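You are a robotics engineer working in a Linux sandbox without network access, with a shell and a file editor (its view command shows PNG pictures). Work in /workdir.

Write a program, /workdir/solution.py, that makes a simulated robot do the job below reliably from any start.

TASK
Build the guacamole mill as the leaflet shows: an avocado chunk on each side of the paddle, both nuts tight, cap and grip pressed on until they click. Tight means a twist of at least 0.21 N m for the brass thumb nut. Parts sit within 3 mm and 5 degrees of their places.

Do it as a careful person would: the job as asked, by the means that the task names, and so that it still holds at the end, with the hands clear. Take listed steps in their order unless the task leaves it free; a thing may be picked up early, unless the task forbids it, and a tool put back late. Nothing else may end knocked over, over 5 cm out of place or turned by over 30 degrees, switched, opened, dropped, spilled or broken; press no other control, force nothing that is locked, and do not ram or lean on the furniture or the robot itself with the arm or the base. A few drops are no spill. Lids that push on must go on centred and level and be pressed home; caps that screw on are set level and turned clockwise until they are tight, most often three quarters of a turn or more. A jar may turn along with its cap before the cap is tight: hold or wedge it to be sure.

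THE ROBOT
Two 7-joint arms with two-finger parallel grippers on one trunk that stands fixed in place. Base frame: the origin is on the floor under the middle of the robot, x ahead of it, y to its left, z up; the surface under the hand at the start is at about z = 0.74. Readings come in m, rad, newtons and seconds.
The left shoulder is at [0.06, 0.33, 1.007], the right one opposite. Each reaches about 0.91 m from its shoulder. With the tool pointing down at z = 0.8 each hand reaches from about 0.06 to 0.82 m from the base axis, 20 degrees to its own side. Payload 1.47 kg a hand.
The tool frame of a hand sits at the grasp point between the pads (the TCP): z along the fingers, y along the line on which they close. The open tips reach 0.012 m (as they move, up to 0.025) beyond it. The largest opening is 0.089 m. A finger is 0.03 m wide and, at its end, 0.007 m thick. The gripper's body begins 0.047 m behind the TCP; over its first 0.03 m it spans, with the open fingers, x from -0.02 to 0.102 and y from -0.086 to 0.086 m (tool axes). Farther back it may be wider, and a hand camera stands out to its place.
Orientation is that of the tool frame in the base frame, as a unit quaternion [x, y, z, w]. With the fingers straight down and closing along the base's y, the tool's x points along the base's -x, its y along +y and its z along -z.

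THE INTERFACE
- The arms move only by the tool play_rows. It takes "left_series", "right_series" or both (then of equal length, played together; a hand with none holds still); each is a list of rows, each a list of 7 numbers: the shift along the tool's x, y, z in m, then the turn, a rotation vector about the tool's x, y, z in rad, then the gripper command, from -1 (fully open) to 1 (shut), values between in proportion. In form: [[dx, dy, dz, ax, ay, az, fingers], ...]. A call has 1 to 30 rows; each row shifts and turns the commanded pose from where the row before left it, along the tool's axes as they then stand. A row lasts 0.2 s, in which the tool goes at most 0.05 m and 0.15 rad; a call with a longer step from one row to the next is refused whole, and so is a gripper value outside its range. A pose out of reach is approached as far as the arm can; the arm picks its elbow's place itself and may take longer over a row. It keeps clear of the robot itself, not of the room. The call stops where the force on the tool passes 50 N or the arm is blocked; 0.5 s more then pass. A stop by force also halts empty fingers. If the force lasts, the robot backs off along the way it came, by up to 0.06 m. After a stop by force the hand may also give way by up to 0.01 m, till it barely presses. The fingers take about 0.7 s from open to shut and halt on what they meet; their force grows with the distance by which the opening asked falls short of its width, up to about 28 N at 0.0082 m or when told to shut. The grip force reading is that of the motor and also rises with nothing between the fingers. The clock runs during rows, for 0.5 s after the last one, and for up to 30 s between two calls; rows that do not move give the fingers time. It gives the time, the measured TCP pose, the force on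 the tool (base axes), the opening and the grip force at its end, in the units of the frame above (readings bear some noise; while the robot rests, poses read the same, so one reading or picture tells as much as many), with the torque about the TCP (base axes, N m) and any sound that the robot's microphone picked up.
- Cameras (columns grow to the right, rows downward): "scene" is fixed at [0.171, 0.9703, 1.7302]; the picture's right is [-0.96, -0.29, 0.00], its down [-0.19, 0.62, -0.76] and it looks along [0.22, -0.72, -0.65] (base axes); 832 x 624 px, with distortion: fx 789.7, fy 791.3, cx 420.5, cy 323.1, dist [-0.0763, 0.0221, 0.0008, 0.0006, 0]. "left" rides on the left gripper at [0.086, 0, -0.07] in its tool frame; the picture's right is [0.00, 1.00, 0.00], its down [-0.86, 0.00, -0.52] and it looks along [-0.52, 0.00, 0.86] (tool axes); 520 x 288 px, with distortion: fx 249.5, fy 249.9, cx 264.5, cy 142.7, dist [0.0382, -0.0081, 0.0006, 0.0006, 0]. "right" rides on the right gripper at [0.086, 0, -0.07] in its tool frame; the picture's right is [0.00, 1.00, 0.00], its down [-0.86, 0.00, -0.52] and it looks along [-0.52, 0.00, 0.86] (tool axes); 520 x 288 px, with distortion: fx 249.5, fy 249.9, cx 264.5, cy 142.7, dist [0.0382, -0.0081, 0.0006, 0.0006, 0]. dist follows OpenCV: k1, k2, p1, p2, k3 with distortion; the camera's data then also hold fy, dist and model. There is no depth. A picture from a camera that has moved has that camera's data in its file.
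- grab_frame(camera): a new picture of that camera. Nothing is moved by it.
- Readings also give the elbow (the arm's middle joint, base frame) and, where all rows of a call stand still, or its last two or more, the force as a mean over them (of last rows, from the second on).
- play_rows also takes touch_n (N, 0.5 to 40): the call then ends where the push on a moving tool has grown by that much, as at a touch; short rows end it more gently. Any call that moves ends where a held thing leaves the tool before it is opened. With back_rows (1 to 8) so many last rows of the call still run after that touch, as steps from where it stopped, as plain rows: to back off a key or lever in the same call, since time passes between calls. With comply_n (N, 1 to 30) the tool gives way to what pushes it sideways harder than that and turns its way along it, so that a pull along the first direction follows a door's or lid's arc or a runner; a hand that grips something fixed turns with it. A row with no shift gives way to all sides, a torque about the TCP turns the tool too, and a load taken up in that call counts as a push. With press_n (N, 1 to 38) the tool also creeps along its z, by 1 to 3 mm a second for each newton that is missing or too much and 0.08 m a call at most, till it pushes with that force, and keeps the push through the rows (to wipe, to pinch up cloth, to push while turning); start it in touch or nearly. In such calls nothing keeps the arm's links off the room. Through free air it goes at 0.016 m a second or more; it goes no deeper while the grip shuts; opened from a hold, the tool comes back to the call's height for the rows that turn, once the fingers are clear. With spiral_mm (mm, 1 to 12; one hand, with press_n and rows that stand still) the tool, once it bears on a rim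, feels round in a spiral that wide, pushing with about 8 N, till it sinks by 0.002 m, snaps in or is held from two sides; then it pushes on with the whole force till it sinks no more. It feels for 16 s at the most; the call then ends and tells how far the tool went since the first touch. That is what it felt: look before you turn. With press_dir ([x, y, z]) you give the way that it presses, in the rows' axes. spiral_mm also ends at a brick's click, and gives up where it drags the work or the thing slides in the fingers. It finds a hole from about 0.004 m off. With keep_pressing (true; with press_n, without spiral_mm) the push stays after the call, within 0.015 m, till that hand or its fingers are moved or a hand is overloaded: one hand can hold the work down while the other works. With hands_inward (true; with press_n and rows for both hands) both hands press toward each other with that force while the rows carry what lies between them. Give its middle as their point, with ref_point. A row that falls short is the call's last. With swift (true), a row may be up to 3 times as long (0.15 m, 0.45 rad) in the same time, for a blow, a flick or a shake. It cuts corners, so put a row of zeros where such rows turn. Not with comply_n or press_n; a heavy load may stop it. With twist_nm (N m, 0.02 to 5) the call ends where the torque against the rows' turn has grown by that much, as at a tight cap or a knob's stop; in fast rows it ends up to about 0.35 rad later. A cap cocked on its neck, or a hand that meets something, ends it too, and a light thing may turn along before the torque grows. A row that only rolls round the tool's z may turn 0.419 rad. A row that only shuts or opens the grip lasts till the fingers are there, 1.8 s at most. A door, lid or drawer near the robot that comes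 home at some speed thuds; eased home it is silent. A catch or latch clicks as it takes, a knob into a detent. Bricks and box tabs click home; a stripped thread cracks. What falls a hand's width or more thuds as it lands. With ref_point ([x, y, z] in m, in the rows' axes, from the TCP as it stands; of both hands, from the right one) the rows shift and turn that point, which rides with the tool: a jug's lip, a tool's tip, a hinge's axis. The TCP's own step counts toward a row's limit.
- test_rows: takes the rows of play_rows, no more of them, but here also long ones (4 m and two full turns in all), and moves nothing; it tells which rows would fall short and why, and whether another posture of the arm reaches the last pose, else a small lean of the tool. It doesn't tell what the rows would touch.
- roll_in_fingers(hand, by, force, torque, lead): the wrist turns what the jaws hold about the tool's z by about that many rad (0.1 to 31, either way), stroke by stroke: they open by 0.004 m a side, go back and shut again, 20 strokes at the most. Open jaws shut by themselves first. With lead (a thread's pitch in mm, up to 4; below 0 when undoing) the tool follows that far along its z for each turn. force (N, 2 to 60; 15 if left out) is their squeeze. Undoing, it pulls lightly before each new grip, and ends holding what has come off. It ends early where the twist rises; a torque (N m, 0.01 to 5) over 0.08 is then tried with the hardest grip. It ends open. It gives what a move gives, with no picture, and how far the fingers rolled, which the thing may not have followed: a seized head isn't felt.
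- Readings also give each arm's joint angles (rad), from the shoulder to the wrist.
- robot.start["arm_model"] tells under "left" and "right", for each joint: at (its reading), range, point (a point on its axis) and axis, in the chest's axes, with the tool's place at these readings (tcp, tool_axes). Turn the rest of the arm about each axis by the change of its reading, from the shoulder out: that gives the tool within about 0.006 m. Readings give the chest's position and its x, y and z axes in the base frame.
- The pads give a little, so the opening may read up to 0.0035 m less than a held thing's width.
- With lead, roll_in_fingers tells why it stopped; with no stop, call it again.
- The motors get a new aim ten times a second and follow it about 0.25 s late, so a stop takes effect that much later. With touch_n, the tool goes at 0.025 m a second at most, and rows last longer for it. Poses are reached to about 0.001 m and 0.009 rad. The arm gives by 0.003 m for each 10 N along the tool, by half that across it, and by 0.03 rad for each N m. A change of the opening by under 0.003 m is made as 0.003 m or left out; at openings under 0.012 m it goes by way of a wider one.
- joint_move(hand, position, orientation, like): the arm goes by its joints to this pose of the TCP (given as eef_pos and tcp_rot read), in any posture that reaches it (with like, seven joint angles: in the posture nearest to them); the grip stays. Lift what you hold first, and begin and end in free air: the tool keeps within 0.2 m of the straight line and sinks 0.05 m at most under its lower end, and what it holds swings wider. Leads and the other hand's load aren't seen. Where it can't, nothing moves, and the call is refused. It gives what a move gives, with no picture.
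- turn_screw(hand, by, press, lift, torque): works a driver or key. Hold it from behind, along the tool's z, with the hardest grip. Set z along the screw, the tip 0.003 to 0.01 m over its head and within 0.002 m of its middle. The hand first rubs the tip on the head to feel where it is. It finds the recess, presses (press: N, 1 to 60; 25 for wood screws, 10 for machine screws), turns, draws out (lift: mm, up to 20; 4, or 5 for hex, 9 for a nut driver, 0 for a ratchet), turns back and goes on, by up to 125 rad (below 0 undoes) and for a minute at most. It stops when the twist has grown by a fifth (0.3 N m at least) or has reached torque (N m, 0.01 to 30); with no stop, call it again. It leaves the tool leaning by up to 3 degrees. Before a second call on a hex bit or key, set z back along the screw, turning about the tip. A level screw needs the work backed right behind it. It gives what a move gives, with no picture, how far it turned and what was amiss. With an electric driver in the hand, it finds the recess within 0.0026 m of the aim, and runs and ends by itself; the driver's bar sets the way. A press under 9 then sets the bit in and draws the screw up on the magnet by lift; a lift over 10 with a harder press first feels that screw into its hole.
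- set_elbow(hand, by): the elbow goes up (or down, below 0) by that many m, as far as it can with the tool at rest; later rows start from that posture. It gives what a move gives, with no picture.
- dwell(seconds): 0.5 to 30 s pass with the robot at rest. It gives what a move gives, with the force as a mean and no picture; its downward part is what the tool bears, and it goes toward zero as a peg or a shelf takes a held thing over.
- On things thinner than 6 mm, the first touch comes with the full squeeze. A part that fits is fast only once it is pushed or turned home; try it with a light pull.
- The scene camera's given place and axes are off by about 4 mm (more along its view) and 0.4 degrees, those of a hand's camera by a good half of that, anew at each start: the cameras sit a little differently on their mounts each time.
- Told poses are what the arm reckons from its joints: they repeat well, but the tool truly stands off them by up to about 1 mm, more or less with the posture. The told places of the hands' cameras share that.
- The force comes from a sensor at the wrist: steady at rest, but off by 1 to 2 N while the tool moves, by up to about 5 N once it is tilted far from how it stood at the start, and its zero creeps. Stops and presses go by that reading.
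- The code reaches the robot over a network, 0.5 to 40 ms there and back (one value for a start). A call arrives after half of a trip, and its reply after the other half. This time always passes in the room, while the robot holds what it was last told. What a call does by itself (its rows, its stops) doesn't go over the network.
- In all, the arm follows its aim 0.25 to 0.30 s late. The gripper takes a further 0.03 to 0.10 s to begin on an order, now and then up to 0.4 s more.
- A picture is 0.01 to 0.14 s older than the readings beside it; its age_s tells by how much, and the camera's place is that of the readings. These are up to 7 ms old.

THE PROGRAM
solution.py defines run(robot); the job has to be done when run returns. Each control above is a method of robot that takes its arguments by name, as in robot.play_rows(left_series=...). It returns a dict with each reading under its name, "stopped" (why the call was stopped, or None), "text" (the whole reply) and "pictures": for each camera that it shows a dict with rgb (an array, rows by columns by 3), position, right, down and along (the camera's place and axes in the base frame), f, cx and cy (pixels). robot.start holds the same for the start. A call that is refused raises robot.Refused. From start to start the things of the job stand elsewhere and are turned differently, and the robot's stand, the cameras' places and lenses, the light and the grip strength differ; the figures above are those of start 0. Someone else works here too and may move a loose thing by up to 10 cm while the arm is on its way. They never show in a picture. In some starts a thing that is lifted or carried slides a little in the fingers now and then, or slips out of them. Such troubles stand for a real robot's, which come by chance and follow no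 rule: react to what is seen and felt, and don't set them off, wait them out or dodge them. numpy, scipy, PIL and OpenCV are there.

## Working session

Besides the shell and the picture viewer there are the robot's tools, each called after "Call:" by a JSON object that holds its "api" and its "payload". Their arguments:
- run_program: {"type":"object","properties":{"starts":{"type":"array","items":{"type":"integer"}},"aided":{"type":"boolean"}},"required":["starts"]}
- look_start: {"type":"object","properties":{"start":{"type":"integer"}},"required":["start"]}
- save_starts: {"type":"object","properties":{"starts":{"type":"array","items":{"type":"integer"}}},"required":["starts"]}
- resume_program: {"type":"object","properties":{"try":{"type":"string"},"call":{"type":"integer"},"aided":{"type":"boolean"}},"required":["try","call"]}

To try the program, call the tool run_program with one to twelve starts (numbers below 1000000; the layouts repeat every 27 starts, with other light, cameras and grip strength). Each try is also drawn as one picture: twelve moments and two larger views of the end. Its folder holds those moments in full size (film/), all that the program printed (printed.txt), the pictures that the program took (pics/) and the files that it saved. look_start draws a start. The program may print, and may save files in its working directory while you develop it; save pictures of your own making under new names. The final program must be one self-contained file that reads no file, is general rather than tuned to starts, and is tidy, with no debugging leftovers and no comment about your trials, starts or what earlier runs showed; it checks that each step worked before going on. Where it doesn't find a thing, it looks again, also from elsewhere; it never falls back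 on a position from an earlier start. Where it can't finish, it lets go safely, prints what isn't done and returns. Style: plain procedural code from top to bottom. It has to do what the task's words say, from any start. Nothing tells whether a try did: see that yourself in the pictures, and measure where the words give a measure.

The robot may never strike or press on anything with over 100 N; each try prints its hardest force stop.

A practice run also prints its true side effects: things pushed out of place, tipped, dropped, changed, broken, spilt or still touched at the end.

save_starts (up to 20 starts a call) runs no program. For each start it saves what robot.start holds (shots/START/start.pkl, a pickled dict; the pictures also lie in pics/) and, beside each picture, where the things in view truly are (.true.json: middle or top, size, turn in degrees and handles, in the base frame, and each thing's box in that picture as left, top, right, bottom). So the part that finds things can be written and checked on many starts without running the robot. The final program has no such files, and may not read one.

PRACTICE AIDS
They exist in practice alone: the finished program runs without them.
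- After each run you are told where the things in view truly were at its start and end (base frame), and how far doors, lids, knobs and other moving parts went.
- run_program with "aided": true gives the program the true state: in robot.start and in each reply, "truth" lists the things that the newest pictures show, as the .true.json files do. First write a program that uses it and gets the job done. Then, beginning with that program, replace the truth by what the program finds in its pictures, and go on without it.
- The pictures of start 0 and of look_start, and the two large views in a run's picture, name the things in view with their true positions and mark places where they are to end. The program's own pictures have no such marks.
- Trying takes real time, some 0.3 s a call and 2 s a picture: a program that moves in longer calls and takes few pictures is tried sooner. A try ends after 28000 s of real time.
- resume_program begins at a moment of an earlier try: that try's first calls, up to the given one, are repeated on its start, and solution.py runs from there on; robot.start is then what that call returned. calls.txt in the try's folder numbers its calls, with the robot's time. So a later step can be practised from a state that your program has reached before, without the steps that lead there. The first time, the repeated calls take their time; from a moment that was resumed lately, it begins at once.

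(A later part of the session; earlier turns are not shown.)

```bash
cd /workdir; sed -n 1,330p dev/70_steps.py
```

```text
# ---------------------------------------------------------------- taking a part

def sharpest_rest(kind, spot, views):
    """Of all the ways in which a small part may rest at a spot, the one whose outline follows the edges most closely."""
    poses = [resting(kind, spot, heading, lean, level) for lean, level in KINDS[kind]['rests']
             for heading in np.arange(12 if lean else 1) * np.pi / 6]
    poses = [settle(kind, pose, views, 4, (6, 3, 2))[0] for pose in poses if can_rest(kind, pose)]
    return max([settle(kind, pose, views, 2, (3, 2))[0] for pose in poses], key=lambda pose: sharpness(kind, pose, views))


def seen_at(kind, spot, views):
    """The loose part of a kind that some new pictures show at rest at a spot, or None."""
    notice(views, afresh=kind)
    log('close look', kind, [(round(p['score'], 2), middle_of(p), round(lean_of(p['pose']))) for p in loose(kind)])
    seen = [part for part in loose(kind) if part['score'] > SURE and np.linalg.norm(middle_of(part) - spot) < 0.025]
    part = max(seen, key=lambda part: part['score'], default=None)
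    if part and kind == 'cap':
        part['pose'] = sharpest_rest(kind, middle_of(part), views)
    return part


def lies_otherwise(part, other):
    """Whether two sightings of a part differ by more than the pictures can mistake."""
    apart = np.degrees(np.arccos(min(abs(part['pose'][:3, 2] @ other['pose'][:3, 2]), 1)))
    return apart > (22 if size_of(part['kind']) < 0.04 else 5) or abs(middle_of(part)[2] - middle_of(other)[2]) > 7 * MM


def rather_askew(kind, spot, views, part):
    """In place of the part seen at rest at a spot, if any: one that leans or lies on something, if that shows much better."""
    to_beat = sharpness(kind, part['pose'], views) + 0.15 if part else 0
    log('to beat', round(to_beat, 2))
    if to_beat < PLAIN:
        forget(part)
        found = [other for other in askew_sightings(kind, views, spot, 0.04)
                 if not part or sharpness(kind, other['pose'], views) > to_beat and lies_otherwise(part, other)]
        part = max(found, key=lambda other: other['score'], default=part)
        log('askew', [(round(p['score'], 2), round(sharpness(kind, p['pose'], views), 2), middle_of(p), round(lean_of(p['pose']))) for p in found])
        take_in([part] if part else [])
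    return part if any(part is other for other in loose(kind)) else None


def brightness(view, pose, points):
    return sample(view['image'].mean(2), project(view, apply(pose, points))[None])


def hole_is_misplaced(kind, pose, view):
    """Whether a picture shows the hole of a lying cap or grip at the other end than was thought."""
    facing = unit(view['eye'][:3, 3] - apply(pose, KINDS[kind]['middle'])) @ pose[:3, 2]
    radius, contrast = {'cap': (0.0045, 0.55), 'grip': (0.0075, 0.78)}[kind]
    face = np.vstack([circle(share * radius, KINDS[kind]['height'] * (facing > 0)) for share in (0.2, 0.45, 0.75, 1)])
    dark, bright = np.percentile(brightness(view, pose, face), [10, 75])
    log('hole', kind, 'facing', round(facing, 2), round(dark / bright, 2), round(bright))
    return abs(facing) > 0.3 and (dark < contrast * bright) == (facing > 0)


def right_way_round(part, views):
    """The pose of a part that looks much the same another way round, by what tells the two apart from one end."""
    kind, pose = part['kind'], part['pose']
    view = max(views, key=lambda view: abs(view['eye'][:3, 2] @ pose[:3, 2])) if kind != 'nut' else views[-1]
    end_for_end = pose @ frame(Z * KINDS[kind]['height'], turn(X * np.pi))
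    if kind == 'crank':
        pose = max(pose, pose @ frame(-Y * 0.062, turn(Z * np.pi)), key=lambda pose: brightness(view, pose, PIN_TOP).mean())
    elif kind == 'nut' and abs(pose[2, 2]) > 0.99:
        pose = max(pose, end_for_end, key=lambda pose: settle(kind, pose, [view], 4)[1])
    elif kind in ('cap', 'grip') and lean_of(pose) > 20 and hole_is_misplaced(kind, pose, view):
        pose = end_for_end
    return pose if pose is part['pose'] else settle(kind, pose, views, 3, (5, 3, 2))[0]


def slanting_headings(part):
    """From where to look at a part at a slant: at a nut from its side, at a lying cap or grip from one end."""
    pose = part['pose']
    turns = np.arange(90, 450, 30) if part['kind'] == 'nut' else np.add.outer([0, -15, 15, -30, 30], [0, 180]).ravel()
    small = part['kind'] in ('nut', 'cap', 'grip') and lean_of(pose) > 4
    return np.arctan2(pose[1, 2], pose[0, 2]) + np.radians(turns) if small else None


def close_look(part):
    """Looks from close by at where a loose part was; returns it as it lies now, or None, and the pictures.

    A picture from above does not tell how a small or a doubtful part rests, so these get a slanting one too."""
    kind, spot, size = part['kind'], middle_of(part), size_of(part['kind'])
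    views = [view_of(spot, 0.18 + size / 2, AHEAD if size > 0.2 else None)]
    if part.get('askew'):
        forget(part)
    seen = seen_at(kind, spot, views)
    troubled = part.get('askew') or any(STATE['failed'][kind, hand] for hand in HANDS)
    if (troubled or seen['score'] < PLAIN or size < 0.04) if seen else is_missing(kind):
        spot, first = middle_of(seen or part), dict(seen or {'score': 0})
        views.append(view_of(spot, 0.165 + size / 2, slanting_headings(seen or part), vantages=SLANTING))
        seen = rather_askew(kind, spot, views, seen_at(kind, spot, views))
        if not seen and first['score'] > 0.85 and not troubled:
            seen = first
            take_in([seen])
    if seen:
        seen['pose'] = right_way_round(seen, views)
        log('way round', kind, middle_of(seen), round(lean_of(seen['pose'])), seen['pose'][:3, 2], round(np.degrees(heading_of(seen['pose']))), seen.get('askew'))
    return seen, views


def find(kind, choice=0):
    """Finds a loose part of a kind, a fallen one first, if need be by a search; returns it and some pictures."""
    for shift in (None, (0, 0), (0.06, 0.07), (-0.04, -0.08)):
        if shift:
            search(kind, shift)
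        for _ in range(3):
            known = [part for part in loose(kind) if part['score'] > SURE]
            known.sort(key=lambda part: -1 if part.get('askew') else lean_of(part['pose']))
            part, views = close_look(known[choice % len(known)]) if known else (None, [])
            if part:
                return part, views
    raise Setback(f'no {kind} is to be seen')


def hover_over(part, plan, views):
    """Brings the open hand over a part and looks whether it is still there; returns its pose for the grip."""
    hand, grip, kind = plan['hand'], plan['grip'], part['kind']
    travel(hand, shifted(plan['stand'] @ grip['pose'], Z * HOVER))
    set_opening(hand, plan['opening'])
    if part['placed']:
        return plan['stand']
    view = look(hand)
    guesses = [part['pose']]
    if kind in BATTENS and not part.get('askew'):
        guesses = [shifted(part['pose'], Z * (level - part['pose'][2, 3])) for _, level in KINDS[kind]['rests']]
    pose = max((settle(kind, guess, [view, *views], 2, (6, 3, 2)) for guess in guesses), key=lambda fitted: fitted[1])[0]
    share = fit(kind, pose, [view], (1, 1, 1), (0.3, 0.3, 1), reaches=(4, 3))[1]
    log('hover', kind, round(share, 2), pose[:3, 3] - part['pose'][:3, 3], round(lean_of(pose)))
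    if share < 0.3:
        raise Setback(f'the {kind} is no longer where it was')
    spin = swing(plan['stand'][:3, 2], pose[:3, 2] * np.sign(pose[:3, 2] @ plan['stand'][:3, 2]))
    stand = pose @ inverse(part['pose']) @ plan['stand']
    part['pose'] = pose
    return frame(stand[:3, 3], spin @ plan['stand'][:3, :3]) if KINDS[kind]['turns'] > 2 else stand


def held_pose():
    held = STATE['held']
    return shifted(tool_pose(held['hand']) @ held['pose'], Z * held['higher'])


def tool_for(pose):
    """The tool's pose at which the held part has a pose."""
    return shifted(pose, -Z * STATE['held']['higher']) @ inverse(STATE['held']['pose'])


def check_hold(resting_still=False):
    """Finds in a picture how the held part sits in the fingers, where it may have slid or swung.

    While the part still rests on the bench, this also tells how much higher it is than camera and arm make it out."""
    held = STATE['held']
    view, kind = look(held['hand']), held['part']['kind']
    tool = view['tool']
    pads = apply(tool, Z * (tip_reach(held['width']) - 0.007))
    axes = np.c_[unit(np.cross(tool[:3, 1], Z)), tool[:3, 1], unit(np.cross(np.cross(tool[:3, 1], Z), tool[:3, 1]))]
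    roll = 4 if kind in ('bowl', 'hopper') else 0.4
    before = tool @ held['pose']
    if resting_still:
        fits = [fit(kind, before, [view], (0.3, 0.3, 1.3), (roll, 0.5, 0.4), axes, pads, (5, 3, 2))]
    else:
        fits = [fit(kind, shifted(before, -Z * slid * MM), [view], (0.3, 0.2, 1.5 if slid else 0.6), (roll, 1, 0.4),
                    axes, pads, (5, 3, 2)) for slid in (0, 3, 6, 9)]
        fits.append(fit(kind, before, [view], (1, 0.3, 4), (roll, 5, 0.6), axes, pads, (16, 10, 6, 3, 2)))
    scores = [sharpness(kind, pose, [view]) - 0.08 * (index > 0) for index, (pose, _) in enumerate(fits)]
    pose, share = fits[np.argmax(scores)]
    log('in hand', round(share, 2), (pose - before)[:3, 3] @ axes, np.degrees(turn_of(pose @ inverse(before)) @ axes).round(1), np.round(scores, 2))
    if kind == 'crank':
        pose = fit('keyhole', pose, [view], (1, 1, 0.01), (0.01, 0.01, 0.01), reaches=(4, 3, 2))[0]
    if resting_still:
        held['higher'] = (before - pose)[2, 3]
    held['pose'] = inverse(tool) @ pose
    return share


def close_softly(hand, width):
    """Closes the fingers on a soft part just so far that they bear on it with a few newtons."""
    for squeeze in SOFT_SQUEEZES:
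        set_opening(hand, width + 3 * MM)
        set_opening(hand, width - squeeze)
        stand_still(hand, 2)
        if reading(hand, 'gripper_force') > 1.5:
            return


def seize(part, plan, views=()):
    """Goes down on a part and closes the fingers on it."""
    hand, grip, kind = plan['hand'], plan['grip'], part['kind']
    STATE['plan'] = plan
    stand = hover_over(part, plan, views)
    goal = stand @ grip['pose']
    go(hand, shifted(goal, Z * min(0.045, STATE['aim'][hand][2, 3] - goal[2, 3])), stride=0.01)
    stopped = move(hand, shifted(goal, Z * 0.02), stride=0.004, touch_n=4) or move(hand, goal, stride=0.003, touch_n=4)
    if stopped and tool_pose(hand)[2, 3] > goal[2, 3] + 2 * MM:
        raise Setback(f'the fingers met something on their way to the {kind}')
    if kind == 'chunk':
        close_softly(hand, grip['width'])
    else:
        set_opening(hand, 0)
    width = float(reading(hand, 'width'))
    if abs(width - grip['width']) > 4.5 * MM or width < 0.7 * MM:
        set_opening(hand, plan['opening'])
        raise Setback(f'the fingers did not close on the {kind} as they should')
    miss = inverse(tool_pose(hand)) @ goal
    in_socket = kind == 'paddle' and lean_of(stand) < 10
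    origin = {'pose': stand, 'short': 0, 'catches': {16 * MM: 0.8 * MM} if in_socket else {}, 'rise': HOVER, 'up': Z,
              **({'place': part['place']} if part['placed'] else {})}
    STATE['held'] = {'hand': hand, 'part': part, 'width': grip['width'], 'from': origin, 'seat': origin, 'higher': 0.0,
                     'pose': frame(miss[:3, 3] * [1, 0, 1], turn(turn_of(miss) * Y)) @ inverse(grip['pose'])}
    part['placed'] = False


def take(part, plan, views=()):
    """Seizes a part and lifts it."""
    seize(part, plan, views)
    check_hold(resting_still=True)
    lift(plan['hand'], 0.012, stride=0.004)
    lift(plan['hand'], HOVER - 0.012)


def is_held():
    """Whether the fingers still bear on what they took; for the soft grip on a chunk, a picture may have to tell."""
    hand, kind = STATE['held']['hand'], STATE['held']['part']['kind']
    return reading(hand, 'width') > 0.5 * MM and (reading(hand, 'gripper_force') > 0.6 or kind == 'chunk' and check_hold() > 0.5)


def check_still_held():
    held = STATE['held']
    if not is_held() or reading(held['hand'], 'width') < held['width'] - 6 * MM:
        raise Setback(f"the {held['part']['kind']} has slipped")


# ---------------------------------------------------------------- setting a part down

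def carry_to(seats):
    """Carries the held part to over the handiest of some seats; returns the seat with the part's pose in it."""
    held = STATE['held']
    hand, kind = held['hand'], held['part']['kind']
    for _ in range(3):
        grip = {'pose': inverse(held['pose']), 'width': held['width']}
        _, seat, tool = best_seat(hand, kind, grip, seats, obstacles(held['part']))
        if seat is None:
            raise Setback(f'there is no room to set the {kind} down as it is held')
        goal = tool @ held['pose']
        travel(hand, shifted(tool, Z * seat['rise']))
        held['seat'] = {**seat, 'pose': goal}
        check_still_held()
        if check_hold() < 0.2:
            raise Setback(f'the {kind} does not sit in the fingers as it should')
        if np.linalg.norm(turn_of(grip['pose'] @ held['pose'])) < 0.06:
            return held['seat']
    raise Setback(f'the {kind} keeps shifting in the fingers')


def on_way_in(seat, height):
    """A part's pose at a height on its way into a seat."""
    return shifted(seat['pose'], seat['up'] * height)


def height_over(seat):
    return held_pose()[2, 3] - seat['pose'][2, 3]


def sink(seat, end, touch):
    """Lowers the held part straight to a height over its seat, slowly where it may catch; returns whether it met something."""
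    hand, height, rows = STATE['held']['hand'], height_over(seat), []
    down, goal = -seat['up'] @ STATE['aim'][hand][:3, :3], shifted(STATE['aim'][hand], seat['up'] * (end - height))
    while height > end + 1e-4:
        near = any(-4 * MM < height - catch < 6 * MM for catch in [*seat['catches'], 0])
        step = min(1.3 * MM if near else 4 * MM, height - end)
        rows.append([*(down * step).tolist(), 0, 0, 0, STATE['fingers'][hand]])
        height -= step
    stopped = play(hand, rows, touch_n=touch)
    note_aim(hand, goal, stopped)
    return bool(stopped)


def push_on_part():
    """The force on the held part, beyond what the tool bore with it in free air."""
    return reading(STATE['held']['hand'], 'ft_force') - STATE['held']['weight']


def peck_in(seat, play_room, lever):
    """Taps the held part down at the likeliest spots not yet tried, till it goes in; its seat then lies there.

    With a lever, the distance from the part's middle at which it has to fit, its turn is searched too."""
    hand, pose = STATE['held']['hand'], held_pose()
    start = shifted(STATE['aim'][hand], Z * (tool_pose(hand) - STATE['aim'][hand])[2, 3])
    axes = np.c_[np.cross(unit(start[:3, 1] * [1, 1, 0]), Z), unit(start[:3, 1] * [1, 1, 0]), Z]
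    across_hole, turned = np.linspace(-4.5, 4.5, 31) * MM, np.linspace(-1.6, 1.6, 9) * MM if lever else [0]
    spots = np.stack(np.meshgrid(across_hole, across_hole, turned), -1).reshape(-1, 3)
    odds = np.exp(-np.linalg.norm(spots / MM / [1.1, 0.75, 0.45], axis=1))
    for _ in range(PECKS):
        spot = spots[odds.argmax()]
        above = nudged(start, pose[:3, 3], axes, [*spot[:2], 2 * MM, 0, 0, spot[2] / (lever or 1)])
        raised = shifted(STATE['aim'][hand], Z * (above[2, 3] - STATE['aim'][hand][2, 3]))
        go(hand, raised, above, above, shifted(above, -Z * 5.5 * MM), stride=0.003)
        check_still_held()
        moved = held_pose()[:3, 3] - pose[:3, 3]
        reached = np.r_[moved @ axes[:, :2], turn_of(held_pose() @ inverse(pose))[2] * lever]
        log('peck', spot * 1000, reached * 1000, round(moved[2] * 1000, 1), push_on_part())
        if push_on_part()[2] < 2.5 or moved[2] < -2.7 * MM:
            seat['pose'] = shifted(seat['pose'], (held_pose() - seat['pose'])[:3, 3] * [1, 1, 0])
            return
        for centre, share in ((reached, 0.8), (spot, 0.3)):
            odds *= 1 - share * np.exp(-(np.linalg.norm(spots - centre, axis=1) / play_room) ** 4)
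    raise Setback(f"the {STATE['held']['part']['kind']} does not find its way in")


def wiggle_down(depth):
    """Lowers the held part in small circles and rocks it a little, past a ledge or a tight spot."""
    hand, centre = STATE['held']['hand'], held_pose()[:3, 3]
    rounds = [(np.cos(row * np.pi / 4), np.sin(row * np.pi / 4), row / 16) for row in range(16)] + [(0, 0, 1)]
    changes = [[1.3 * MM * x, 1.3 * MM * y, -depth * share, 0.015 * x, 0.015 * y, 0] for x, y, share in rounds]
    move(hand, *[nudged(STATE['aim'][hand], centre, np.eye(3), change) for change in changes], touch_n=12)


def slide_down(seat, end, enough):
    """Lowers the held part toward a height over its seat till it is low enough, and works it in where it catches.

    A part that stays stuck just short of that has slid in the fingers. Returns whether it has come to bear on something."""
    kind, lowest, stalls = STATE['held']['part']['kind'], np.inf, 0
    last_catch = min(seat['catches'], default=-np.inf)
    while stalls < (4 if seat['catches'] else 1):
        on_rods = kind in ON_RODS and height_over(seat) < last_catch - 3 * MM
        touched = sink(seat, end, touch=2.5 if kind == 'chunk' else 9 if on_rods else 4)
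        height = height_over(seat)
        log('height', round(height, 4), held_pose()[:2, 3] - seat['pose'][:2, 3], touched)
        check_still_held()
```

```bash
cd /workdir; sed -n 330,640p dev/70_steps.py
```

```text
        check_still_held()
        if height < enough or stalls and height < min(enough + 6 * MM, last_catch - 5 * MM):
            return touched or push_on_part()[2] > 2.5
        stalls, lowest = (stalls + 1) * (height > lowest - 1.5 * MM), min(lowest, height)
        catch = min(seat['catches'], key=lambda catch: abs(height - catch), default=np.inf)
        on_ledge = kind in ON_RODS and abs((held_pose() - placed('base')[0]['pose'])[2, 3] - ROD_LEDGE) < 3 * MM
        if stalls and abs(height - catch) < 3.5 * MM:
            peck_in(seat, seat['catches'][catch], LEVERS.get(kind, 0) * (catch == last_catch))
        elif stalls > 1 and on_ledge:
            peck_in(seat, 0.7 * MM, LEVERS.get(kind, 0))
        elif stalls and seat['catches']:
            wiggle_down(min(height - end, 0.006))
    raise Setback(f'the {kind} does not go into its place')


def line_up(seat, height):
    """Lowers the held part to a height over its seat in short steps, and takes up what the arm strays from its aim."""
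    hand = STATE['held']['hand']
    for rest in (0.004, 0.002, 0):
        go(hand, on_way_in(seat, height + rest) @ inverse(held_pose()) @ STATE['aim'][hand], stride=0.002)
        log('line', held_pose()[:3, 3] - seat['pose'][:3, 3], np.degrees(turn_of(held_pose() @ inverse(seat['pose']))))


def is_on_rod():
    """Whether something holds the spacer in the fingers from the side."""
    hand, along = STATE['held']['hand'], placed('base')[0]['pose'][:3, 1]
    start = STATE['aim'][hand]
    for way in (2, -2, 3.5, -3.5):
        if np.linalg.norm(push_on_part()[:2]) > 1.3:
            break
        go(hand, shifted(start, along * way * MM), stride=0.002)
    held_aside = np.linalg.norm(push_on_part()[:2]) > 1.3
    log('rod', push_on_part(), way)
    if STATE['aim'][hand] is not start:
        go(hand, start, stride=0.002)
    return held_aside


def lower_into(seat):
    """Lowers the held part into its seat. The bridge goes onto the paddle's shaft first, and with it to the rods."""
    held = STATE['held']
    hand, kind, top = held['hand'], held['part']['kind'], max([0.002, *seat['catches']])
    go(hand, *[tool_for(on_way_in(seat, top + height)) for height in (0.016, 0.01)], stride=0.004, touch_n=8)
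    held['weight'] = reading(hand, 'ft_force')
    if 'place' not in seat:
        slide_down(seat, 0 if seat['short'] else -2.5 * MM, 5 * MM)
        return
    line_up(seat, top + 3 * MM)
    if kind == 'bridge':
        to_rods = (placed('deck')[0]['pose'] - seat['pose'])[:3, 3] * [1, 1, 0]
        slide_down(seat, 0.043, 0.045)
        line_up(seat, 0.037)
        slide_down(seat, 0.0315, 0.033)
        go(hand, shifted(STATE['aim'][hand], to_rods), stride=0.001)
    end = 0 if seat['short'] else 2 * MM if kind == 'grip' else -6 * MM
    borne = slide_down(seat, end, LOW_ENOUGH.get(kind, 3.5) * MM)
    if end < 0 and not borne or 'spacer' in kind and not is_on_rod():
        raise Setback(f'the {kind} meets nothing where it should go')
    if kind == 'nut' and height_over(seat) < 3 * MM:
        raise Setback('the nut slides down the rod without taking its thread')


def hang_crank():
    """Gives the crank, once it is in the mill, the lean with which it hangs there; cap and grip go with it."""
    for crank in placed('crank'):
        sag = CRANK_SAGS[any(cap.get('fast') for cap in placed('cap'))]
        crank['pose'] = frame(crank['pose'][:3, 3], turn(Z * heading_of(crank['pose'])) @ turn(X * sag))
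        for part in placed('grip') + placed('cap'):
            part['pose'] = places(part['kind'])[0]


def let_go(seat):
    """Opens the fingers a little and draws the hand straight up."""
    held = STATE['held']
    hand, part, pose = held['hand'], held['part'], held_pose()
    felt = is_held() and not seat['short'] and part['kind'] not in ('nut', 'cap', 'grip')
    set_opening(hand, release_opening(held['width']))
    axes = seat['pose'][:3, :3] @ turn(-Y * seat.get('tilt', 0))
    part['pose'] = frame([*pose[:2, 3], seat['pose'][2, 3] - seat['short']], axes)
    part.update(placed='place' in seat, place=seat.get('place'), score=1.0, hand=hand, felt=felt, home=False)
    STATE.update(held=None, plan=None)
    hang_crank()
    lift(hand, 0.02, stride=0.005)
    lift(hand, max(seat['rise'] - 0.02, 0.001), stride=0.02)


def set_aside(part):
    """Moves a loose part to a free spot where it is easy to take."""
    found, views = close_look(part)
    plan = found and plan_aside(found)
    if not plan:
        raise Setback(f"there is no way to move the {part['kind']} aside")
    log('aside', part['kind'], plan['hand'], round(plan['cost'], 2), plan['opening'])
    take(found, plan, views)
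    seat = carry_to(plan['seats'])
    lower_into(seat)
    let_go(seat)


def draw_out():
    """Raises the held part out of the seat for which it was meant, with a wiggle where it binds."""
    hand, seat = STATE['held']['hand'], STATE['held']['seat']
    for _ in range(5):
        rest = seat['rise'] - height_over(seat)
        if rest < 2 * MM or not move(hand, shifted(STATE['aim'][hand], seat['up'] * rest), stride=0.004, touch_n=6):
            return
        wiggle_down(-0.006)


def put_back():
    """Returns the held part to where it was taken."""
    held = STATE['held']
    hand, seat = held['hand'], held['from']
    draw_out()
    check_hold()
    if np.linalg.norm((held_pose() - seat['pose'])[:2, 3]) > 0.005:
        travel(hand, tool_for(shifted(seat['pose'], Z * HOVER)))
    go(hand, tool_for(shifted(seat['pose'], Z * 0.025)), stride=0.008)
    held['weight'] = reading(hand, 'ft_force')
    attempt(slide_down, seat, -MM, 5 * MM)
    let_go(seat)


# ---------------------------------------------------------------- making parts fast

def clicked():
    return 'snap' in STATE['heard'] or 'click' in STATE['heard']


def roll(hand, turns, pitch):
    """Turns the nut between the fingers; returns whether the twist has risen to that of a tight nut."""
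    reply = command('roll_in_fingers', hand=hand, by=float(turns * 2 * np.pi), force=20, torque=TIGHT, lead=pitch / MM)
    STATE['aim'][hand], stopped = tool_pose(hand), reply['stopped'] or ''
    if 'nothing' in stopped:
        raise Setback('the nut is not between the fingers')
    return 'twist' in stopped


def screw_down(seat):
    """Turns the held nut down its thread till it is tight; one that binds early is backed off and started anew."""
    hand, backed_off = STATE['held']['hand'], False
    for _ in range(8):
        turns = height_over(seat) / THREAD
        tight = roll(hand, np.clip(turns + 0.3, 1.5, 4.9), THREAD if turns > 0.5 else 0.01 * THREAD)
        log('screwed', round(height_over(seat), 4))
        peek(hand)
        if tight and (height_over(seat) < 2.5 * MM or backed_off):
            return
        if tight:
            backed_off = True
            roll(hand, -1, -THREAD)
    raise Setback('the nut does not get tight')


def press_home():
    """Presses the held cap down till it clicks."""
    hand = STATE['held']['hand']
    for force in (13, 20, 30):
        if not clicked():
            stand_still(hand, 3, press_n=force, press_dir=(-tool_pose(hand)[2, :3]).tolist())
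    if not clicked():
        raise Setback('the cap does not click')


def straighten(seat):
    """Turns the held crank to and fro through its play, which brings it and the paddle in line with the bridge."""
    hand, pose = STATE['held']['hand'], held_pose()
    heading = wrap(heading_of(placed('bridge')[0]['pose']), np.pi)
    off = heading - heading_of(pose)
    go(hand, *[nudged(STATE['aim'][hand], pose[:3, 3], np.eye(3), [0, 0, 0, 0, 0, off + side * np.copysign(CRANK_PLAY, off)])
               for side in (1, -1, 0)], stride=0.001)
    seat['pose'][:3, :3] = placed('paddle')[0]['pose'][:3, :3] = turn(Z * heading)


def fasten(seat):
    """Screws down the held nut, straightens the held crank or presses on the held cap."""
    part = STATE['held']['part']
    if part['kind'] == 'nut':
        screw_down(seat)
    elif part['kind'] == 'crank':
        straighten(seat)
    elif part['kind'] == 'cap':
        press_home()
    part['fast'] = part['kind'] == 'nut' or clicked()


def plan_squeeze():
    """The hand and the level tool pose with one finger under the crank's end and the other well over the grip."""
    place, points = places('grip')[0], obstacles(*placed('crank'), *placed('grip'))
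    wide, narrow = SQUEEZE_OPENINGS[[0, -1]]
    ways = [turn(Z * np.radians(heading)) @ place[:3, 0] for heading in (0, -10, 10, -20, 20, -30, 30, -40, 40)]
    lows = [frame(apply(place, [0, aside, 0.014]) - way * (tip_reach(narrow) - 0.007), np.c_[np.cross(up, way), up, way])
            for way in ways for aside in (0.005, 0.008) for up in (Z, -Z)]
    goals = [shifted(low, Z * (wide - narrow) / 2) for low in lows]
    gaps = np.array([min(gap_to(points, pose @ frame(-Z * back), hand_boxes(opening))
                         for pose, opening in ((low, narrow), (goal, wide)) for back in (0, 0.01, 0.02))
                     for low, goal in zip(lows, goals)])
    plans = []
    for rank, hand in enumerate(HANDS):
        costs = judge(hand, [goal @ frame(-Z * 0.05) for goal in goals], [wide], obstacles(), 0.04)
        costs[(gaps < MM) | ~postures(hand, lows)[1]] = np.inf
        costs += np.arange(len(goals)) / 30 + rank
        plans.append((costs.min(), hand, goals[costs.argmin()]))
    cost, hand, goal = min(plans, key=lambda plan: plan[0])
    if not np.isfinite(cost):
        raise Setback('no hand gets round the end of the crank')
    return hand, goal


def squeeze_grip(part):
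    """Presses the grip onto its pin between two fingers, since the crank would give way to a push from above."""
    part['home'] = placed('crank')[0]['home'] = False
    hand, goal = plan_squeeze()
    travel(hand, goal @ frame(-Z * 0.05))
    set_opening(hand, SQUEEZE_OPENINGS[0])
    go(hand, goal @ frame(-Z * 0.027), stride=0.008)
    go(hand, shifted(STATE['aim'][hand], Z * (goal[2, 3] - tool_pose(hand)[2, 3])))
    STATE['heard'] = ''
    if not move(hand, STATE['aim'][hand] @ frame(Z * 0.027), stride=0.003, touch_n=2.5):
        peek(hand)
        for before, opening in zip(SQUEEZE_OPENINGS, SQUEEZE_OPENINGS[1:]):
            set_opening(hand, opening)
            lift(hand, (opening - before) / 2)
        set_opening(hand, 0)
        stand_still(hand, 3)
        peek(hand)
        set_opening(hand, SQUEEZE_OPENINGS[-1])
    go(hand, STATE['aim'][hand] @ frame(-Z * 0.05), stride=0.005)
    part['fast'] = clicked()
    if not part['fast']:
        raise Setback('the grip does not click')


# ---------------------------------------------------------------- looking at the mill

def uncovered(part, view):
    """A picture with the outlines of the parts that sit over a placed part."""
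    later = [*PLACES][['base', *PLACES].index(part['kind']):]
    above = [other for kind in later if kind not in ('paddle', 'sieve') for other in placed(kind)]
    return {**view, 'hidden': [outline(view, corners(body_of(other)))[3] for other in above]}


def carry_along(part, pose):
    """Gives a placed part a new pose. The plates go with the rods, so all that is built moves with them;
    cap and grip move with the crank."""
    change = pose @ inverse(part['pose'])
    along = ['base', *PLACES] if part['kind'] in ('base', 'deck', 'bridge') else ['cap', 'grip'] * (part['kind'] == 'crank')
    for other in STATE['parts']:
        if other is part or other['placed'] and other['kind'] in along:
            other['pose'] = change @ other['pose']


def measure(part, view):
    """Finds where a placed part sits; returns the share of its outline that shows."""
    spin = 4 if KINDS[part['kind']]['turns'] < 3 else 0.01
    if part['kind'] == 'paddle' and placed('bridge'):
        pose, share = fit('shaft', part['pose'], [view], (2, 2, 0.01), (0.01, 0.01, 0.01), reaches=(5, 3, 2))
    else:
        doubt = [uncovered(part, view)], (3, 3, 0.2), (0.02, 0.02, spin)
        pose, share = fit(part['kind'], part['pose'], *doubt, reaches=(8, 5, 3, 2))
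        if share < 0.4 and part['kind'] in ('paddle', 'crank'):
            guesses = [nudged(part['pose'], part['pose'][:3, 3], np.eye(3), np.r_[np.zeros(5), np.radians(angle)])
                       for angle in range(-176, 180, 8)]
            turned = max((fit(part['kind'], guess, *doubt) for guess in guesses), key=lambda fitted: fitted[1])
            pose, share = turned if turned[1] > share + 0.2 else (pose, share)
    log('measure', part['kind'], round(share, 2), pose[:3, 3], pose[:3, 3] - part['pose'][:3, 3], round(np.degrees(heading_of(pose)), 1))
    if share > SEEN:
        carry_along(part, pose)
        part['seen by'] = view['hand']
    return share


def find_mill_again(plate, view):
    """Searches a picture for the mill's big plate round where it was. A part that was let go last may have stayed behind."""
    fresh = [(part, part['pose']) for kind in ('bowl', 'chunk', 'long spacer', 'short spacer')
             for part in placed(kind) if not part['home']]
    shifts, doubt, found = np.linspace(-0.105, 0.105, 7), ((20, 20, 0.2), (0.02, 0.02, 8)), [(plate['pose'], 0.45)]
    guesses = [nudged(plate['pose'], plate['pose'][:3, 3], np.eye(3), [x, y, 0, 0, 0, spin])
               for x in shifts for y in shifts for spin in np.radians(np.linspace(-48, 48, 9))]
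    rough = [fit(plate['kind'], guess, [view], *doubt, reaches=(16, 6)) for guess in guesses]
    for guess, _ in sorted(rough, key=lambda fitted: -fitted[1])[:30]:
        carry_along(plate, guess)
        found.append(fit(plate['kind'], guess, [uncovered(plate, view)], *doubt))
    carry_along(plate, max(found, key=lambda fitted: fitted[1])[0])
    log('mill again', round(max(f[1] for f in found), 2), plate['pose'][:3, 3] - found[0][0][:3, 3], round(np.degrees(heading_of(plate['pose'])), 1))
    for part, before in fresh:
        part['pose'] = max(part['pose'], before, key=lambda pose: fit(part['kind'], pose, [view], (3, 3, 1), (1, 1, 3))[1])


def inspect(hand, kinds, heading=0):
    """Looks at the mill from above; measures its plates, the paddle or the crank, and the placed parts of some kinds."""
    plate = (placed('deck') or placed('base'))[0]
    for count in range(3):
        view = view_of(apply((placed('bridge') or [plate])[0]['pose'], Z * 0.02), 0.22, heading + AHEAD, hand)
        plate['score'] = measure(plate, view)
        if plate['score'] > 0.55:
            break
        if count == 2:
            raise Setback('the mill is not to be seen where it was')
        find_mill_again(plate, view_of(apply(plate['pose'], Z * 0.02), 0.36, count * np.pi / 2 + AHEAD, hand))
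    kinds = {*kinds, 'bridge', 'crank' if placed('crank') else 'paddle'} - {plate['kind']}
    for kind in sorted(kinds, key=['base', 'bridge', *PLACES].index):
        for part in placed(kind):
            part['score'] = measure(part, view)
```

```bash
cd /workdir; cat dev/75_job.py dev/40_parts.py
```

```text
# ---------------------------------------------------------------- the steps

def put_in(kind, choice):
    """Brings a loose part of a kind to its place, or first makes that possible."""
    part, views = find(kind, choice)
    plan = plan_pick(part, GRIPS[kind], free_seats(kind))
    if plan is None:
        return set_aside(in_the_way(part) or part)
    log('plan', plan['hand'], round(plan['cost'], 2), plan['opening'], 'tool lean %.0f' % (180 - lean_of(plan['stand'] @ plan['grip']['pose'])))
    guide = PLACES[kind][0]
    if placed(guide)[0].get('seen by') != plan['hand']:
        inspect(plan['hand'], [guide])
    take(part, plan, views)
    install(carry_to(free_seats(kind)))


def install(seat):
    STATE['heard'] = ''
    lower_into(seat)
    fasten(seat)
    let_go(seat)


def put_right(part):
    """Takes hold of a part in the mill again: a nut, the crank or the cap to work it there, another to set it down better."""
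    kind = part['kind']
    seats = [seat for seat in free_seats(kind, part) if seat['place'] == part['place']]
    plan = plan_pick(part, GRIPS[kind], seats)
    part['mended'] = part.get('mended', 0) + 1
    if plan is None and kind in ('nut', 'cap'):
        raise Setback(f'there is no way to take hold of the {kind} again')
    if plan is None:
        print(f'The {kind} stays a little off its place.')
        part['home'] = True
    elif kind in ('nut', 'crank', 'cap'):
        seize(part, plan)
        STATE['heard'], STATE['held']['seat'] = '', seats[0]
        fasten(seats[0])
        let_go(seats[0])
    else:
        take(part, plan)
        install(carry_to(seats))


def is_astray(part):
    """Whether a part that nothing guides into its place sits too far off it."""
    place = places(part['kind'])[part['place']]
    turned = abs(wrap(heading_of(part['pose']) - heading_of(place), np.pi)) * (KINDS[part['kind']]['turns'] < 3)
    off = np.linalg.norm(part['pose'][:2, 3] - place[:2, 3])
    log('off', part['kind'], round(off, 4), round(np.degrees(turned), 1))
    most_off, most_turned = {'bowl': (2.8, 9), 'paddle': (9, 3), 'chunk': (4, 8), 'crank': (9, 2.5)}.get(part['kind'], (15, 90))
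    return off > most_off * MM or turned > np.radians(most_turned)


def lies_elsewhere(part):
    """Looks over the bench for a part that does not show in its place."""
    kind, count = part['kind'], len(loose(part['kind']))
    forget(part)
    search(kind)
    if sum(other['score'] > SURE for other in loose(kind)) > count:
        return True
    STATE['parts'] = [other for other in STATE['parts'] if other['placed'] or other['score'] > SURE] + [part]
    return False


def review(part):
    """Looks at a part that was let go in the mill, and does what it still needs."""
    kind = part['kind']
    inspect(part['hand'], [kind])
    if part['score'] < SEEN and not (part['felt'] or part.get('fast')):
        inspect(part['hand'], [kind], heading=np.pi / 2)
        if part['score'] < SEEN and lies_elsewhere(part):
            return
    if not part.get('fast') and (kind in ('nut', 'cap') or is_astray(part) and part.get('mended', 0) < 2):
        put_right(part)
    else:
        part['home'] = True


def advance(kind, choice):
    """Does the next thing that the step for a kind of part needs."""
    waiting = [part for part in placed(kind) if not part['home']]
    if waiting:
        review(waiting[0])
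    elif kind == 'grip' and placed(kind):
        squeeze_grip(placed(kind)[0])
    elif kind == 'deck' and (part := under_deck()):
        set_aside(part)
    else:
        put_in(kind, choice)


def look_for_fallen(part, spot):
    """Finds a part again that left the fingers at a spot: under that spot, or else anywhere on the bench."""
    STATE.update(held=None, plan=None)
    forget(part)
    attempt(search_round, part['kind'], np.array([*spot[:2], BOARD_TOP + 0.04]))
    if is_missing(part['kind']):
        search(part['kind'])


def recover():
    """After a setback: returns what a hand still holds, gives up what it has lost, and doubts the mill's place."""
    held, plan = STATE['held'], STATE['plan']
    if plan:
        plan['grip']['cost'] += 1
        STATE['failed'][plan['kind'], plan['hand']] += 1
    for part in STATE['parts']:
        part.pop('seen by', None)
    if held and is_held():
        put_back()
    elif held:
        seat = held['seat']
        off = held_pose()[:3, 3] - seat['pose'][:3, 3]
        if 'place' in seat and np.linalg.norm(off[:2]) < 5 * MM and off[2] < max([0.012, *seat['catches']]):
            let_go(seat)
        else:
            look_for_fallen(held['part'], held_pose()[:3, 3])
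    STATE.update(held=None, plan=None)


def undone():
    """The kinds of parts that are not yet all home, in the leaflet's order. The grip is pressed once the cap holds the crank."""
    if 'pop' in STATE['heard']:
        STATE['heard'] = ''
        for part in placed('cap'):
            part.update(fast=False, home=False)
    kinds = [kind for kind in PLACES if sum(part['home'] for part in placed(kind)) < KINDS[kind]['count']]
    return kinds + [part['kind'] for part in placed('grip') if part['home'] and not part.get('fast')]


def attempt(action, *arguments):
    """Does something; returns whether it went without a setback."""
    try:
        action(*arguments)
        return True
    except (Setback, ValueError, cv2.error) as setback:
        print(f'Setback: {setback}.')
        log('SETBACK', setback, '' if isinstance(setback, Setback) else _tb.format_exc())
        peek('right')
        peek('left')
        return False


def run(robot):
    get_ready(robot)
    tries, setbacks = collections.Counter(), collections.Counter()
    ready = attempt(take_stock)
    while ready and undone():
        kind = undone()[0]
        tries[kind] += 1
        STATE['least gap'] = (1.5 if tries[kind] < 8 and setbacks[kind] < 2 else 0.6) * MM
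        if tries[kind] > 28 or setbacks[kind] > 9:
            break
        log(checkpoint(kind))
        if STATE['held'] or not attempt(advance, kind, setbacks[kind]):
            setbacks[kind] += 1
            attempt(recover)
    if STATE['held']:
        attempt(recover)
    for hand in HANDS if ready else ():
        attempt(travel, hand, PARKED[hand])
    print(f"Not done: {', '.join(undone())}." if undone() else 'The mill is built.')


# ---------------------------------------------------------------- the parts

TABLE_TOP, BOARD_TOP = 0.74, 0.752
ROD_Y, ROD_LEDGE = 0.092, 0.183
# Some flat parts lie on two battens each: their length and their places along the part (mm).
BATTENS = {'deck': (120, (-71, 71)), 'bridge': (40, (-50, 50)), 'crank': (36, (-66, 3))}
# The bench round the mill, in the axes of its base: the board's corners, the table's near edge and the wall.
BOARD_LOW, BOARD_HIGH = np.array([-0.225, -0.43]), np.array([0.105, 0.43])
TABLE_EDGE, WALL = -0.254, -0.575
WORK_AREA = ((0.12, -0.76), (0.92, 0.6))


def corners(points):
    flat = np.ptp(points[:, 2]) == 0
    return points[ConvexHull(points[:, :2] if flat else points).vertices]


def edge(colour, points, inward=False, within=None):
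    """An outline to be seen in pictures: a colour ends at a convex piece, or inward at a hole, within a rim."""
    return {'colour': colour, 'points': corners(points), 'inward': inward, 'within': within}


def describe(colour, solids, edges=None, body=None, holes=(), turns=24, flips=False, rests=(), count=1):
    """A kind of part, with its origin under its middle and its z up as it sits in the mill.

    Its main colour shows on some convex solids, less some holes. It looks the same in so many turns about z.
    Rests are the leans in degrees and the levels at which it may be found, besides upright on board or table."""
    body = np.vstack(solids) if body is None else np.vstack(body)
    return {'colour': colour, 'solids': [corners(solid) for solid in solids], 'body': body, 'turns': turns,
            'edges': edges or [edge(colour, solid) for solid in solids], 'holes': holes, 'flips': flips,
            'rests': (*rests, (0, BOARD_TOP), (0, TABLE_TOP)), 'count': count, 'height': body[:, 2].max(),
            'middle': (np.vstack(solids).min(0) + np.vstack(solids).max(0)) / 2}


def top_face(points):
    return points[points[:, 2] == points[:, 2].max()]


def spacer(colour, length):
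    tube = lathe((10, 0), (10, length))
    return describe(colour, [tube], [edge(colour, tube), *[edge('dark', lathe((4.6, z))) for z in (0, length)]],
                    flips=True, rests=LYING, count=2)


LYING, UPTURNED = [(90, BOARD_TOP), (90, TABLE_TOP)], [(180, BOARD_TOP), (180, TABLE_TOP)]
TIPPED, ON_BATTENS = [(11, TABLE_TOP)], [(0, BOARD_TOP + 9 * MM)]
BASE, RODS = slab(150, 230, 0, 22, corner=3, spacing=9), [lathe((4, 22), (4, 199), y=y) for y in (-92, 92)]
LEAFLET_WIDTH, LEAFLET_HEIGHT, LEAFLET_LEAN = 0.42, 0.325, frame(axes=turn(Y * 0.63))
LEAFLET = apply(LEAFLET_LEAN, slab(2, LEAFLET_WIDTH / MM, 0, LEAFLET_HEIGHT / MM, spacing=12))
BOWL = lathe((30, 0), (30, 4), (37, 7), (48, 14), (55, 22), (60, 35), (62.5, 56))
DECK, DECK_HOLE = slab(144, 224, 0, 12, corner=12), lathe((55, 0), (55, 12))
HOPPER, HOPPER_RIM = lathe((53.5, 0), (53.5, 18), (61, 18), (61, 21), (55, 21), (64, 66)), lathe((61.5, 66))
SIEVE, SIEVE_HUB = lathe((50, 0), (50, 3), (0.1, 3)), lathe((11, 3), (11, 19))
BLADES = [slab(3, 94, 0.5, 27.5), lathe((11, 16), (11, 28))]
SHAFT = [lathe((5, 28), (5, 106)), lathe((4, 106), (4, 118)), lathe((2.4, 118), (2.4, 128))]
CHUNK = MM * np.array([[share * np.cos(a) - 14.5, y, share * np.sin(a)] for y in np.linspace(-21, 21, 8)
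                       for share in (0, 15, 29 * np.sqrt(1 - ((y - 7) / 50) ** 2)) for a in np.linspace(0, 1.57, 9)])
BRIDGE = slab(30, 220, 0, 14, corner=8, spacing=3)
CRANK, CRANK_PIN = slab(24, 88, 0, 12, corner=8, y=-31, spacing=3), lathe((4, 12), (4, 32), y=-62)
KEYHOLE, PIN_TOP = top_face(slab(6.2, 8.2, 0, 12)), lathe((2, 32), y=-62)
NUT_HEAD, NUT_COLLAR = lathe((14.7, 5), (14.7, 14)), lathe((8, 0), (8, 5))
KINDS = {
    'base': describe('red', [BASE], [edge('red', slab(150, 230, 1.5, 20, 3)), edge('brass', lathe((40, 24.4))),
                                     *[edge('steel', rod) for rod in RODS]], [BASE, *RODS], turns=2),
    'leaflet': describe('paper', [LEAFLET], turns=1),
    'bowl': describe('blue', [BOWL], body=[BOWL, BOWL * [0.95, 0.95, 1]], rests=TIPPED),
    'deck': describe('red', [DECK], [edge('lit red', slab(144, 224, 10.4, 10.4, 12)), edge('lit red', top_face(DECK_HOLE), True),
                                     *[edge('lit red', lathe((4.7, 12), y=y), True) for y in (-92, 92)]],
                     [DECK[np.hypot(DECK[:, 0], DECK[:, 1]) > 55 * MM], DECK_HOLE], [DECK_HOLE],
                     turns=2, rests=ON_BATTENS),
    'hopper': describe('tin', [lathe((65.5, 66))],
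                       [edge('tin', lathe((64, 66))), edge('tin', HOPPER_RIM, True),
                        edge('tin', lathe((51, 3)), within=HOPPER_RIM), edge('tin', lathe((45, 3)), True, HOPPER_RIM)],
                       [HOPPER, lathe((45, 3), (51, 3), (51, 18), (61.5, 66))], [lathe((60, 66))], rests=TIPPED),
    'sieve': describe('grey', [SIEVE], [edge('grey', SIEVE), edge('brass', SIEVE_HUB), edge('dark', lathe((4.6, 19)))],
                      [SIEVE, SIEVE_HUB], rests=TIPPED),
    'paddle': describe('green', BLADES, [*[edge('green', p) for p in BLADES], *[edge('steel', p) for p in SHAFT]],
                       BLADES + SHAFT, turns=2),
    'bridge': describe('red', [BRIDGE], [edge('lit red', slab(30, 220, 12.4, 12.4, 8)), edge('lit red', lathe((5.5, 14)), True),
                                         *[edge('lit red', lathe((4.7, 14), y=y), True) for y in (-92, 92)]],
                       turns=2, rests=ON_BATTENS),
    'crank': describe('black', [CRANK], [edge('black', CRANK), edge('lit black', top_face(CRANK)),
                                         edge('dark', KEYHOLE), edge('light', CRANK_PIN)],
                      [CRANK, CRANK_PIN], turns=1, rests=ON_BATTENS),
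    'long spacer': spacer('black', 75),
    'short spacer': spacer('green', 60),
    'chunk': describe('avocado', [CHUNK], [edge('yellow', CHUNK)], turns=1, count=2),
    'nut': describe('brass', [NUT_HEAD, NUT_COLLAR],
                    [edge('brass', NUT_HEAD), edge('brass', NUT_COLLAR), *[edge('dark', lathe((4.6, z))) for z in (0, 14)]],
                    rests=[*LYING, *UPTURNED, (30, TABLE_TOP), (55, TABLE_TOP)], count=2),
    'grip': describe('green', [lathe((9, 0), (11.7, 6), (13, 20), (13, 29), (8, 35))], rests=LYING),
    'cap': describe('brass', [lathe((9, 0), (9, 14), (6, 18))], rests=LYING),
    # Not parts, but the spots by which paddle and crank are measured where they have to meet.
    'shaft': describe('light', [lathe((4.8, 106))], count=0),
    'keyhole': describe('dark', [KEYHOLE], count=0),
}


def off_board(points):
    """How far some points lie beyond the board's edge; before the mill is found, all count as on the board."""
    if 'bench' not in STATE:
        return np.full(np.shape(points)[:-1], -1.0)
    local = apply(inverse(STATE['bench']), points)[..., :2]
    return np.maximum(BOARD_LOW - local, local - BOARD_HIGH).max(-1)


def ground(points):
    """Height of the board or the table under some points."""
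    return np.where(off_board(points) < 0, BOARD_TOP, TABLE_TOP)


def size_of(kind):
    return np.ptp(KINDS[kind]['body'], axis=0).max()


def middle_of(part):
    return apply(part['pose'], KINDS[part['kind']]['middle'])


def body_of(part):
    return apply(part['pose'], KINDS[part['kind']]['body'])
```

```bash
cd /workdir; for s in 419 426 420; do echo == $s; cat runs/037_start$s/printed.txt; tail -30 runs/037_start$s/calls.txt | cut -c1-220; ls runs/037_start$s/pics | tail -8; done
```

```text
== 419
Setback: the long spacer is no longer where it was.
Setback: the right hand was stopped (right hand): the held thing left the tool; the commanded pose is now the measured one.
Setback: there is no way to move the paddle aside.
Setback: there is no way to move the paddle aside.
Setback: there is no way to move the paddle aside.
Setback: there is no way to move the paddle aside.
Setback: there is no way to move the paddle aside.
Setback: there is no way to move the paddle aside.
Setback: there is no way to move the paddle aside.
Setback: there is no way to move the paddle aside.
Setback: there is no way to move the paddle aside.
Not done: paddle, chunk, short spacer, bridge, nut, crank, grip, cap.
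487 1094.4 s joint_move
488 1101.0 s play_rows
489 1101.8 s play_rows
490 1101.8 s grab_frame
491 1104.0 s play_rows
492 1105.8 s joint_move
493 1112.4 s play_rows
494 1113.2 s play_rows
495 1113.2 s grab_frame
496 1120.2 s play_rows
497 1122.1 s joint_move
498 1128.6 s play_rows
499 1128.6 s grab_frame
500 1130.7 s play_rows
501 1132.6 s joint_move
502 1139.1 s play_rows
503 1139.9 s play_rows
504 1139.9 s grab_frame
505 1148.8 s play_rows
506 1150.6 s joint_move
507 1157.2 s play_rows
508 1157.9 s play_rows
509 1157.9 s grab_frame
510 1160.2 s play_rows
511 1162.0 s joint_move
512 1168.6 s play_rows
513 1168.6 s grab_frame
514 1175.9 s play_rows
515 1177.9 s joint_move
516 1179.0 s joint_move
553_right.json
553_right.png
558_right.json
558_right.png
563_right.json
563_right.png
567_right.json
567_right.png
== 426
Setback: the deck does not sit in the fingers as it should.
Setback: the deck does not go into its place.
Setback: the left hand was stopped in row 4 (left hand): the held thing left the tool; the commanded pose is now the measured one.
Setback: the left hand was stopped in row 4 (left hand): the held thing left the tool; the commanded pose is now the measured one.
Setback: the fingers did not close on the sieve as they should.
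Setback: the right hand was stopped (right hand): the held thing left the tool; the commanded pose is now the measured one.
Setback: there is no way to move the paddle aside.
Setback: there is no way to move the paddle aside.
Setback: the paddle does not go into its place.
Setback: there is no way to move the paddle aside.
Setback: there is no way to move the paddle aside.
Setback: there is no way to move the paddle aside.
Setback: there is no way to move the paddle aside.
Setback: there is no way to move the paddle aside.
Setback: there is no way to move the paddle aside.
Not done: paddle, chunk, short spacer, bridge, nut, crank, grip, cap.
594 1308.3 s play_rows
595 1308.3 s grab_frame
596 1310.5 s play_rows
597 1312.4 s joint_move
598 1318.9 s play_rows
599 1320.7 s play_rows
600 1320.7 s grab_frame
601 1327.3 s play_rows
602 1329.1 s joint_move
603 1335.7 s play_rows
604 1336.4 s play_rows
605 1336.5 s grab_frame
606 1338.6 s play_rows
607 1340.5 s joint_move
608 1347.0 s play_rows
609 1348.6 s play_rows
610 1348.6 s grab_frame
611 1356.7 s play_rows
612 1358.5 s joint_move
613 1365.1 s play_rows
614 1365.9 s play_rows
615 1365.9 s grab_frame
616 1368.1 s play_rows
617 1369.9 s joint_move
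618 1376.5 s play_rows
619 1378.3 s play_rows
620 1378.3 s grab_frame
621 1384.8 s play_rows
622 1386.8 s joint_move
623 1387.8 s joint_move
663_right.json
663_right.png
668_right.json
668_right.png
674_right.json
674_right.png
679_right.json
679_right.png
== 420
The chunk stays a little off its place.
Setback: the right hand was stopped in row 5 (right hand): the arm was blocked (forearm on something outside); the commanded pose is now the measured one.
Setback: no clear route for the right hand.
Setback: no clear route for the right hand.
Setback: no clear route for the right hand.
Setback: no clear route for the right hand.
Setback: no clear route for the right hand.
Setback: no clear route for the right hand.
Setback: no clear route for the right hand.
Setback: no clear route for the right hand.
Setback: no clear route for the right hand.
Setback: no clear route for the right hand.
Not done: chunk, short spacer, bridge, nut, crank, grip, cap.
337 652.7 s grab_frame
338 654.1 s play_rows
339 655.4 s play_rows
340 658.0 s play_rows
341 662.5 s joint_move
342 668.1 s play_rows
343 668.1 s grab_frame
344 670.4 s play_rows
345 671.1 s joint_move
346 676.8 s play_rows
347 676.8 s grab_frame
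348 679.4 s play_rows
349 680.3 s play_rows
350 681.1 s play_rows
351 682.0 s play_rows
352 683.3 s play_rows
353 684.3 s play_rows
354 685.8 s play_rows
355 686.7 s play_rows
356 688.3 s play_rows
357 689.5 s joint_move
358 693.0 s play_rows
359 693.0 s grab_frame
360 695.4 s play_rows
361 696.8 s joint_move
362 698.0 s joint_move
363 700.7 s play_rows
364 700.7 s grab_frame
365 708.9 s play_rows
366 722.3 s joint_move
389_right.json
389_right.png
393_right.json
393_right.png
405_right.json
405_right.png
410_right.json
410_right.png
```

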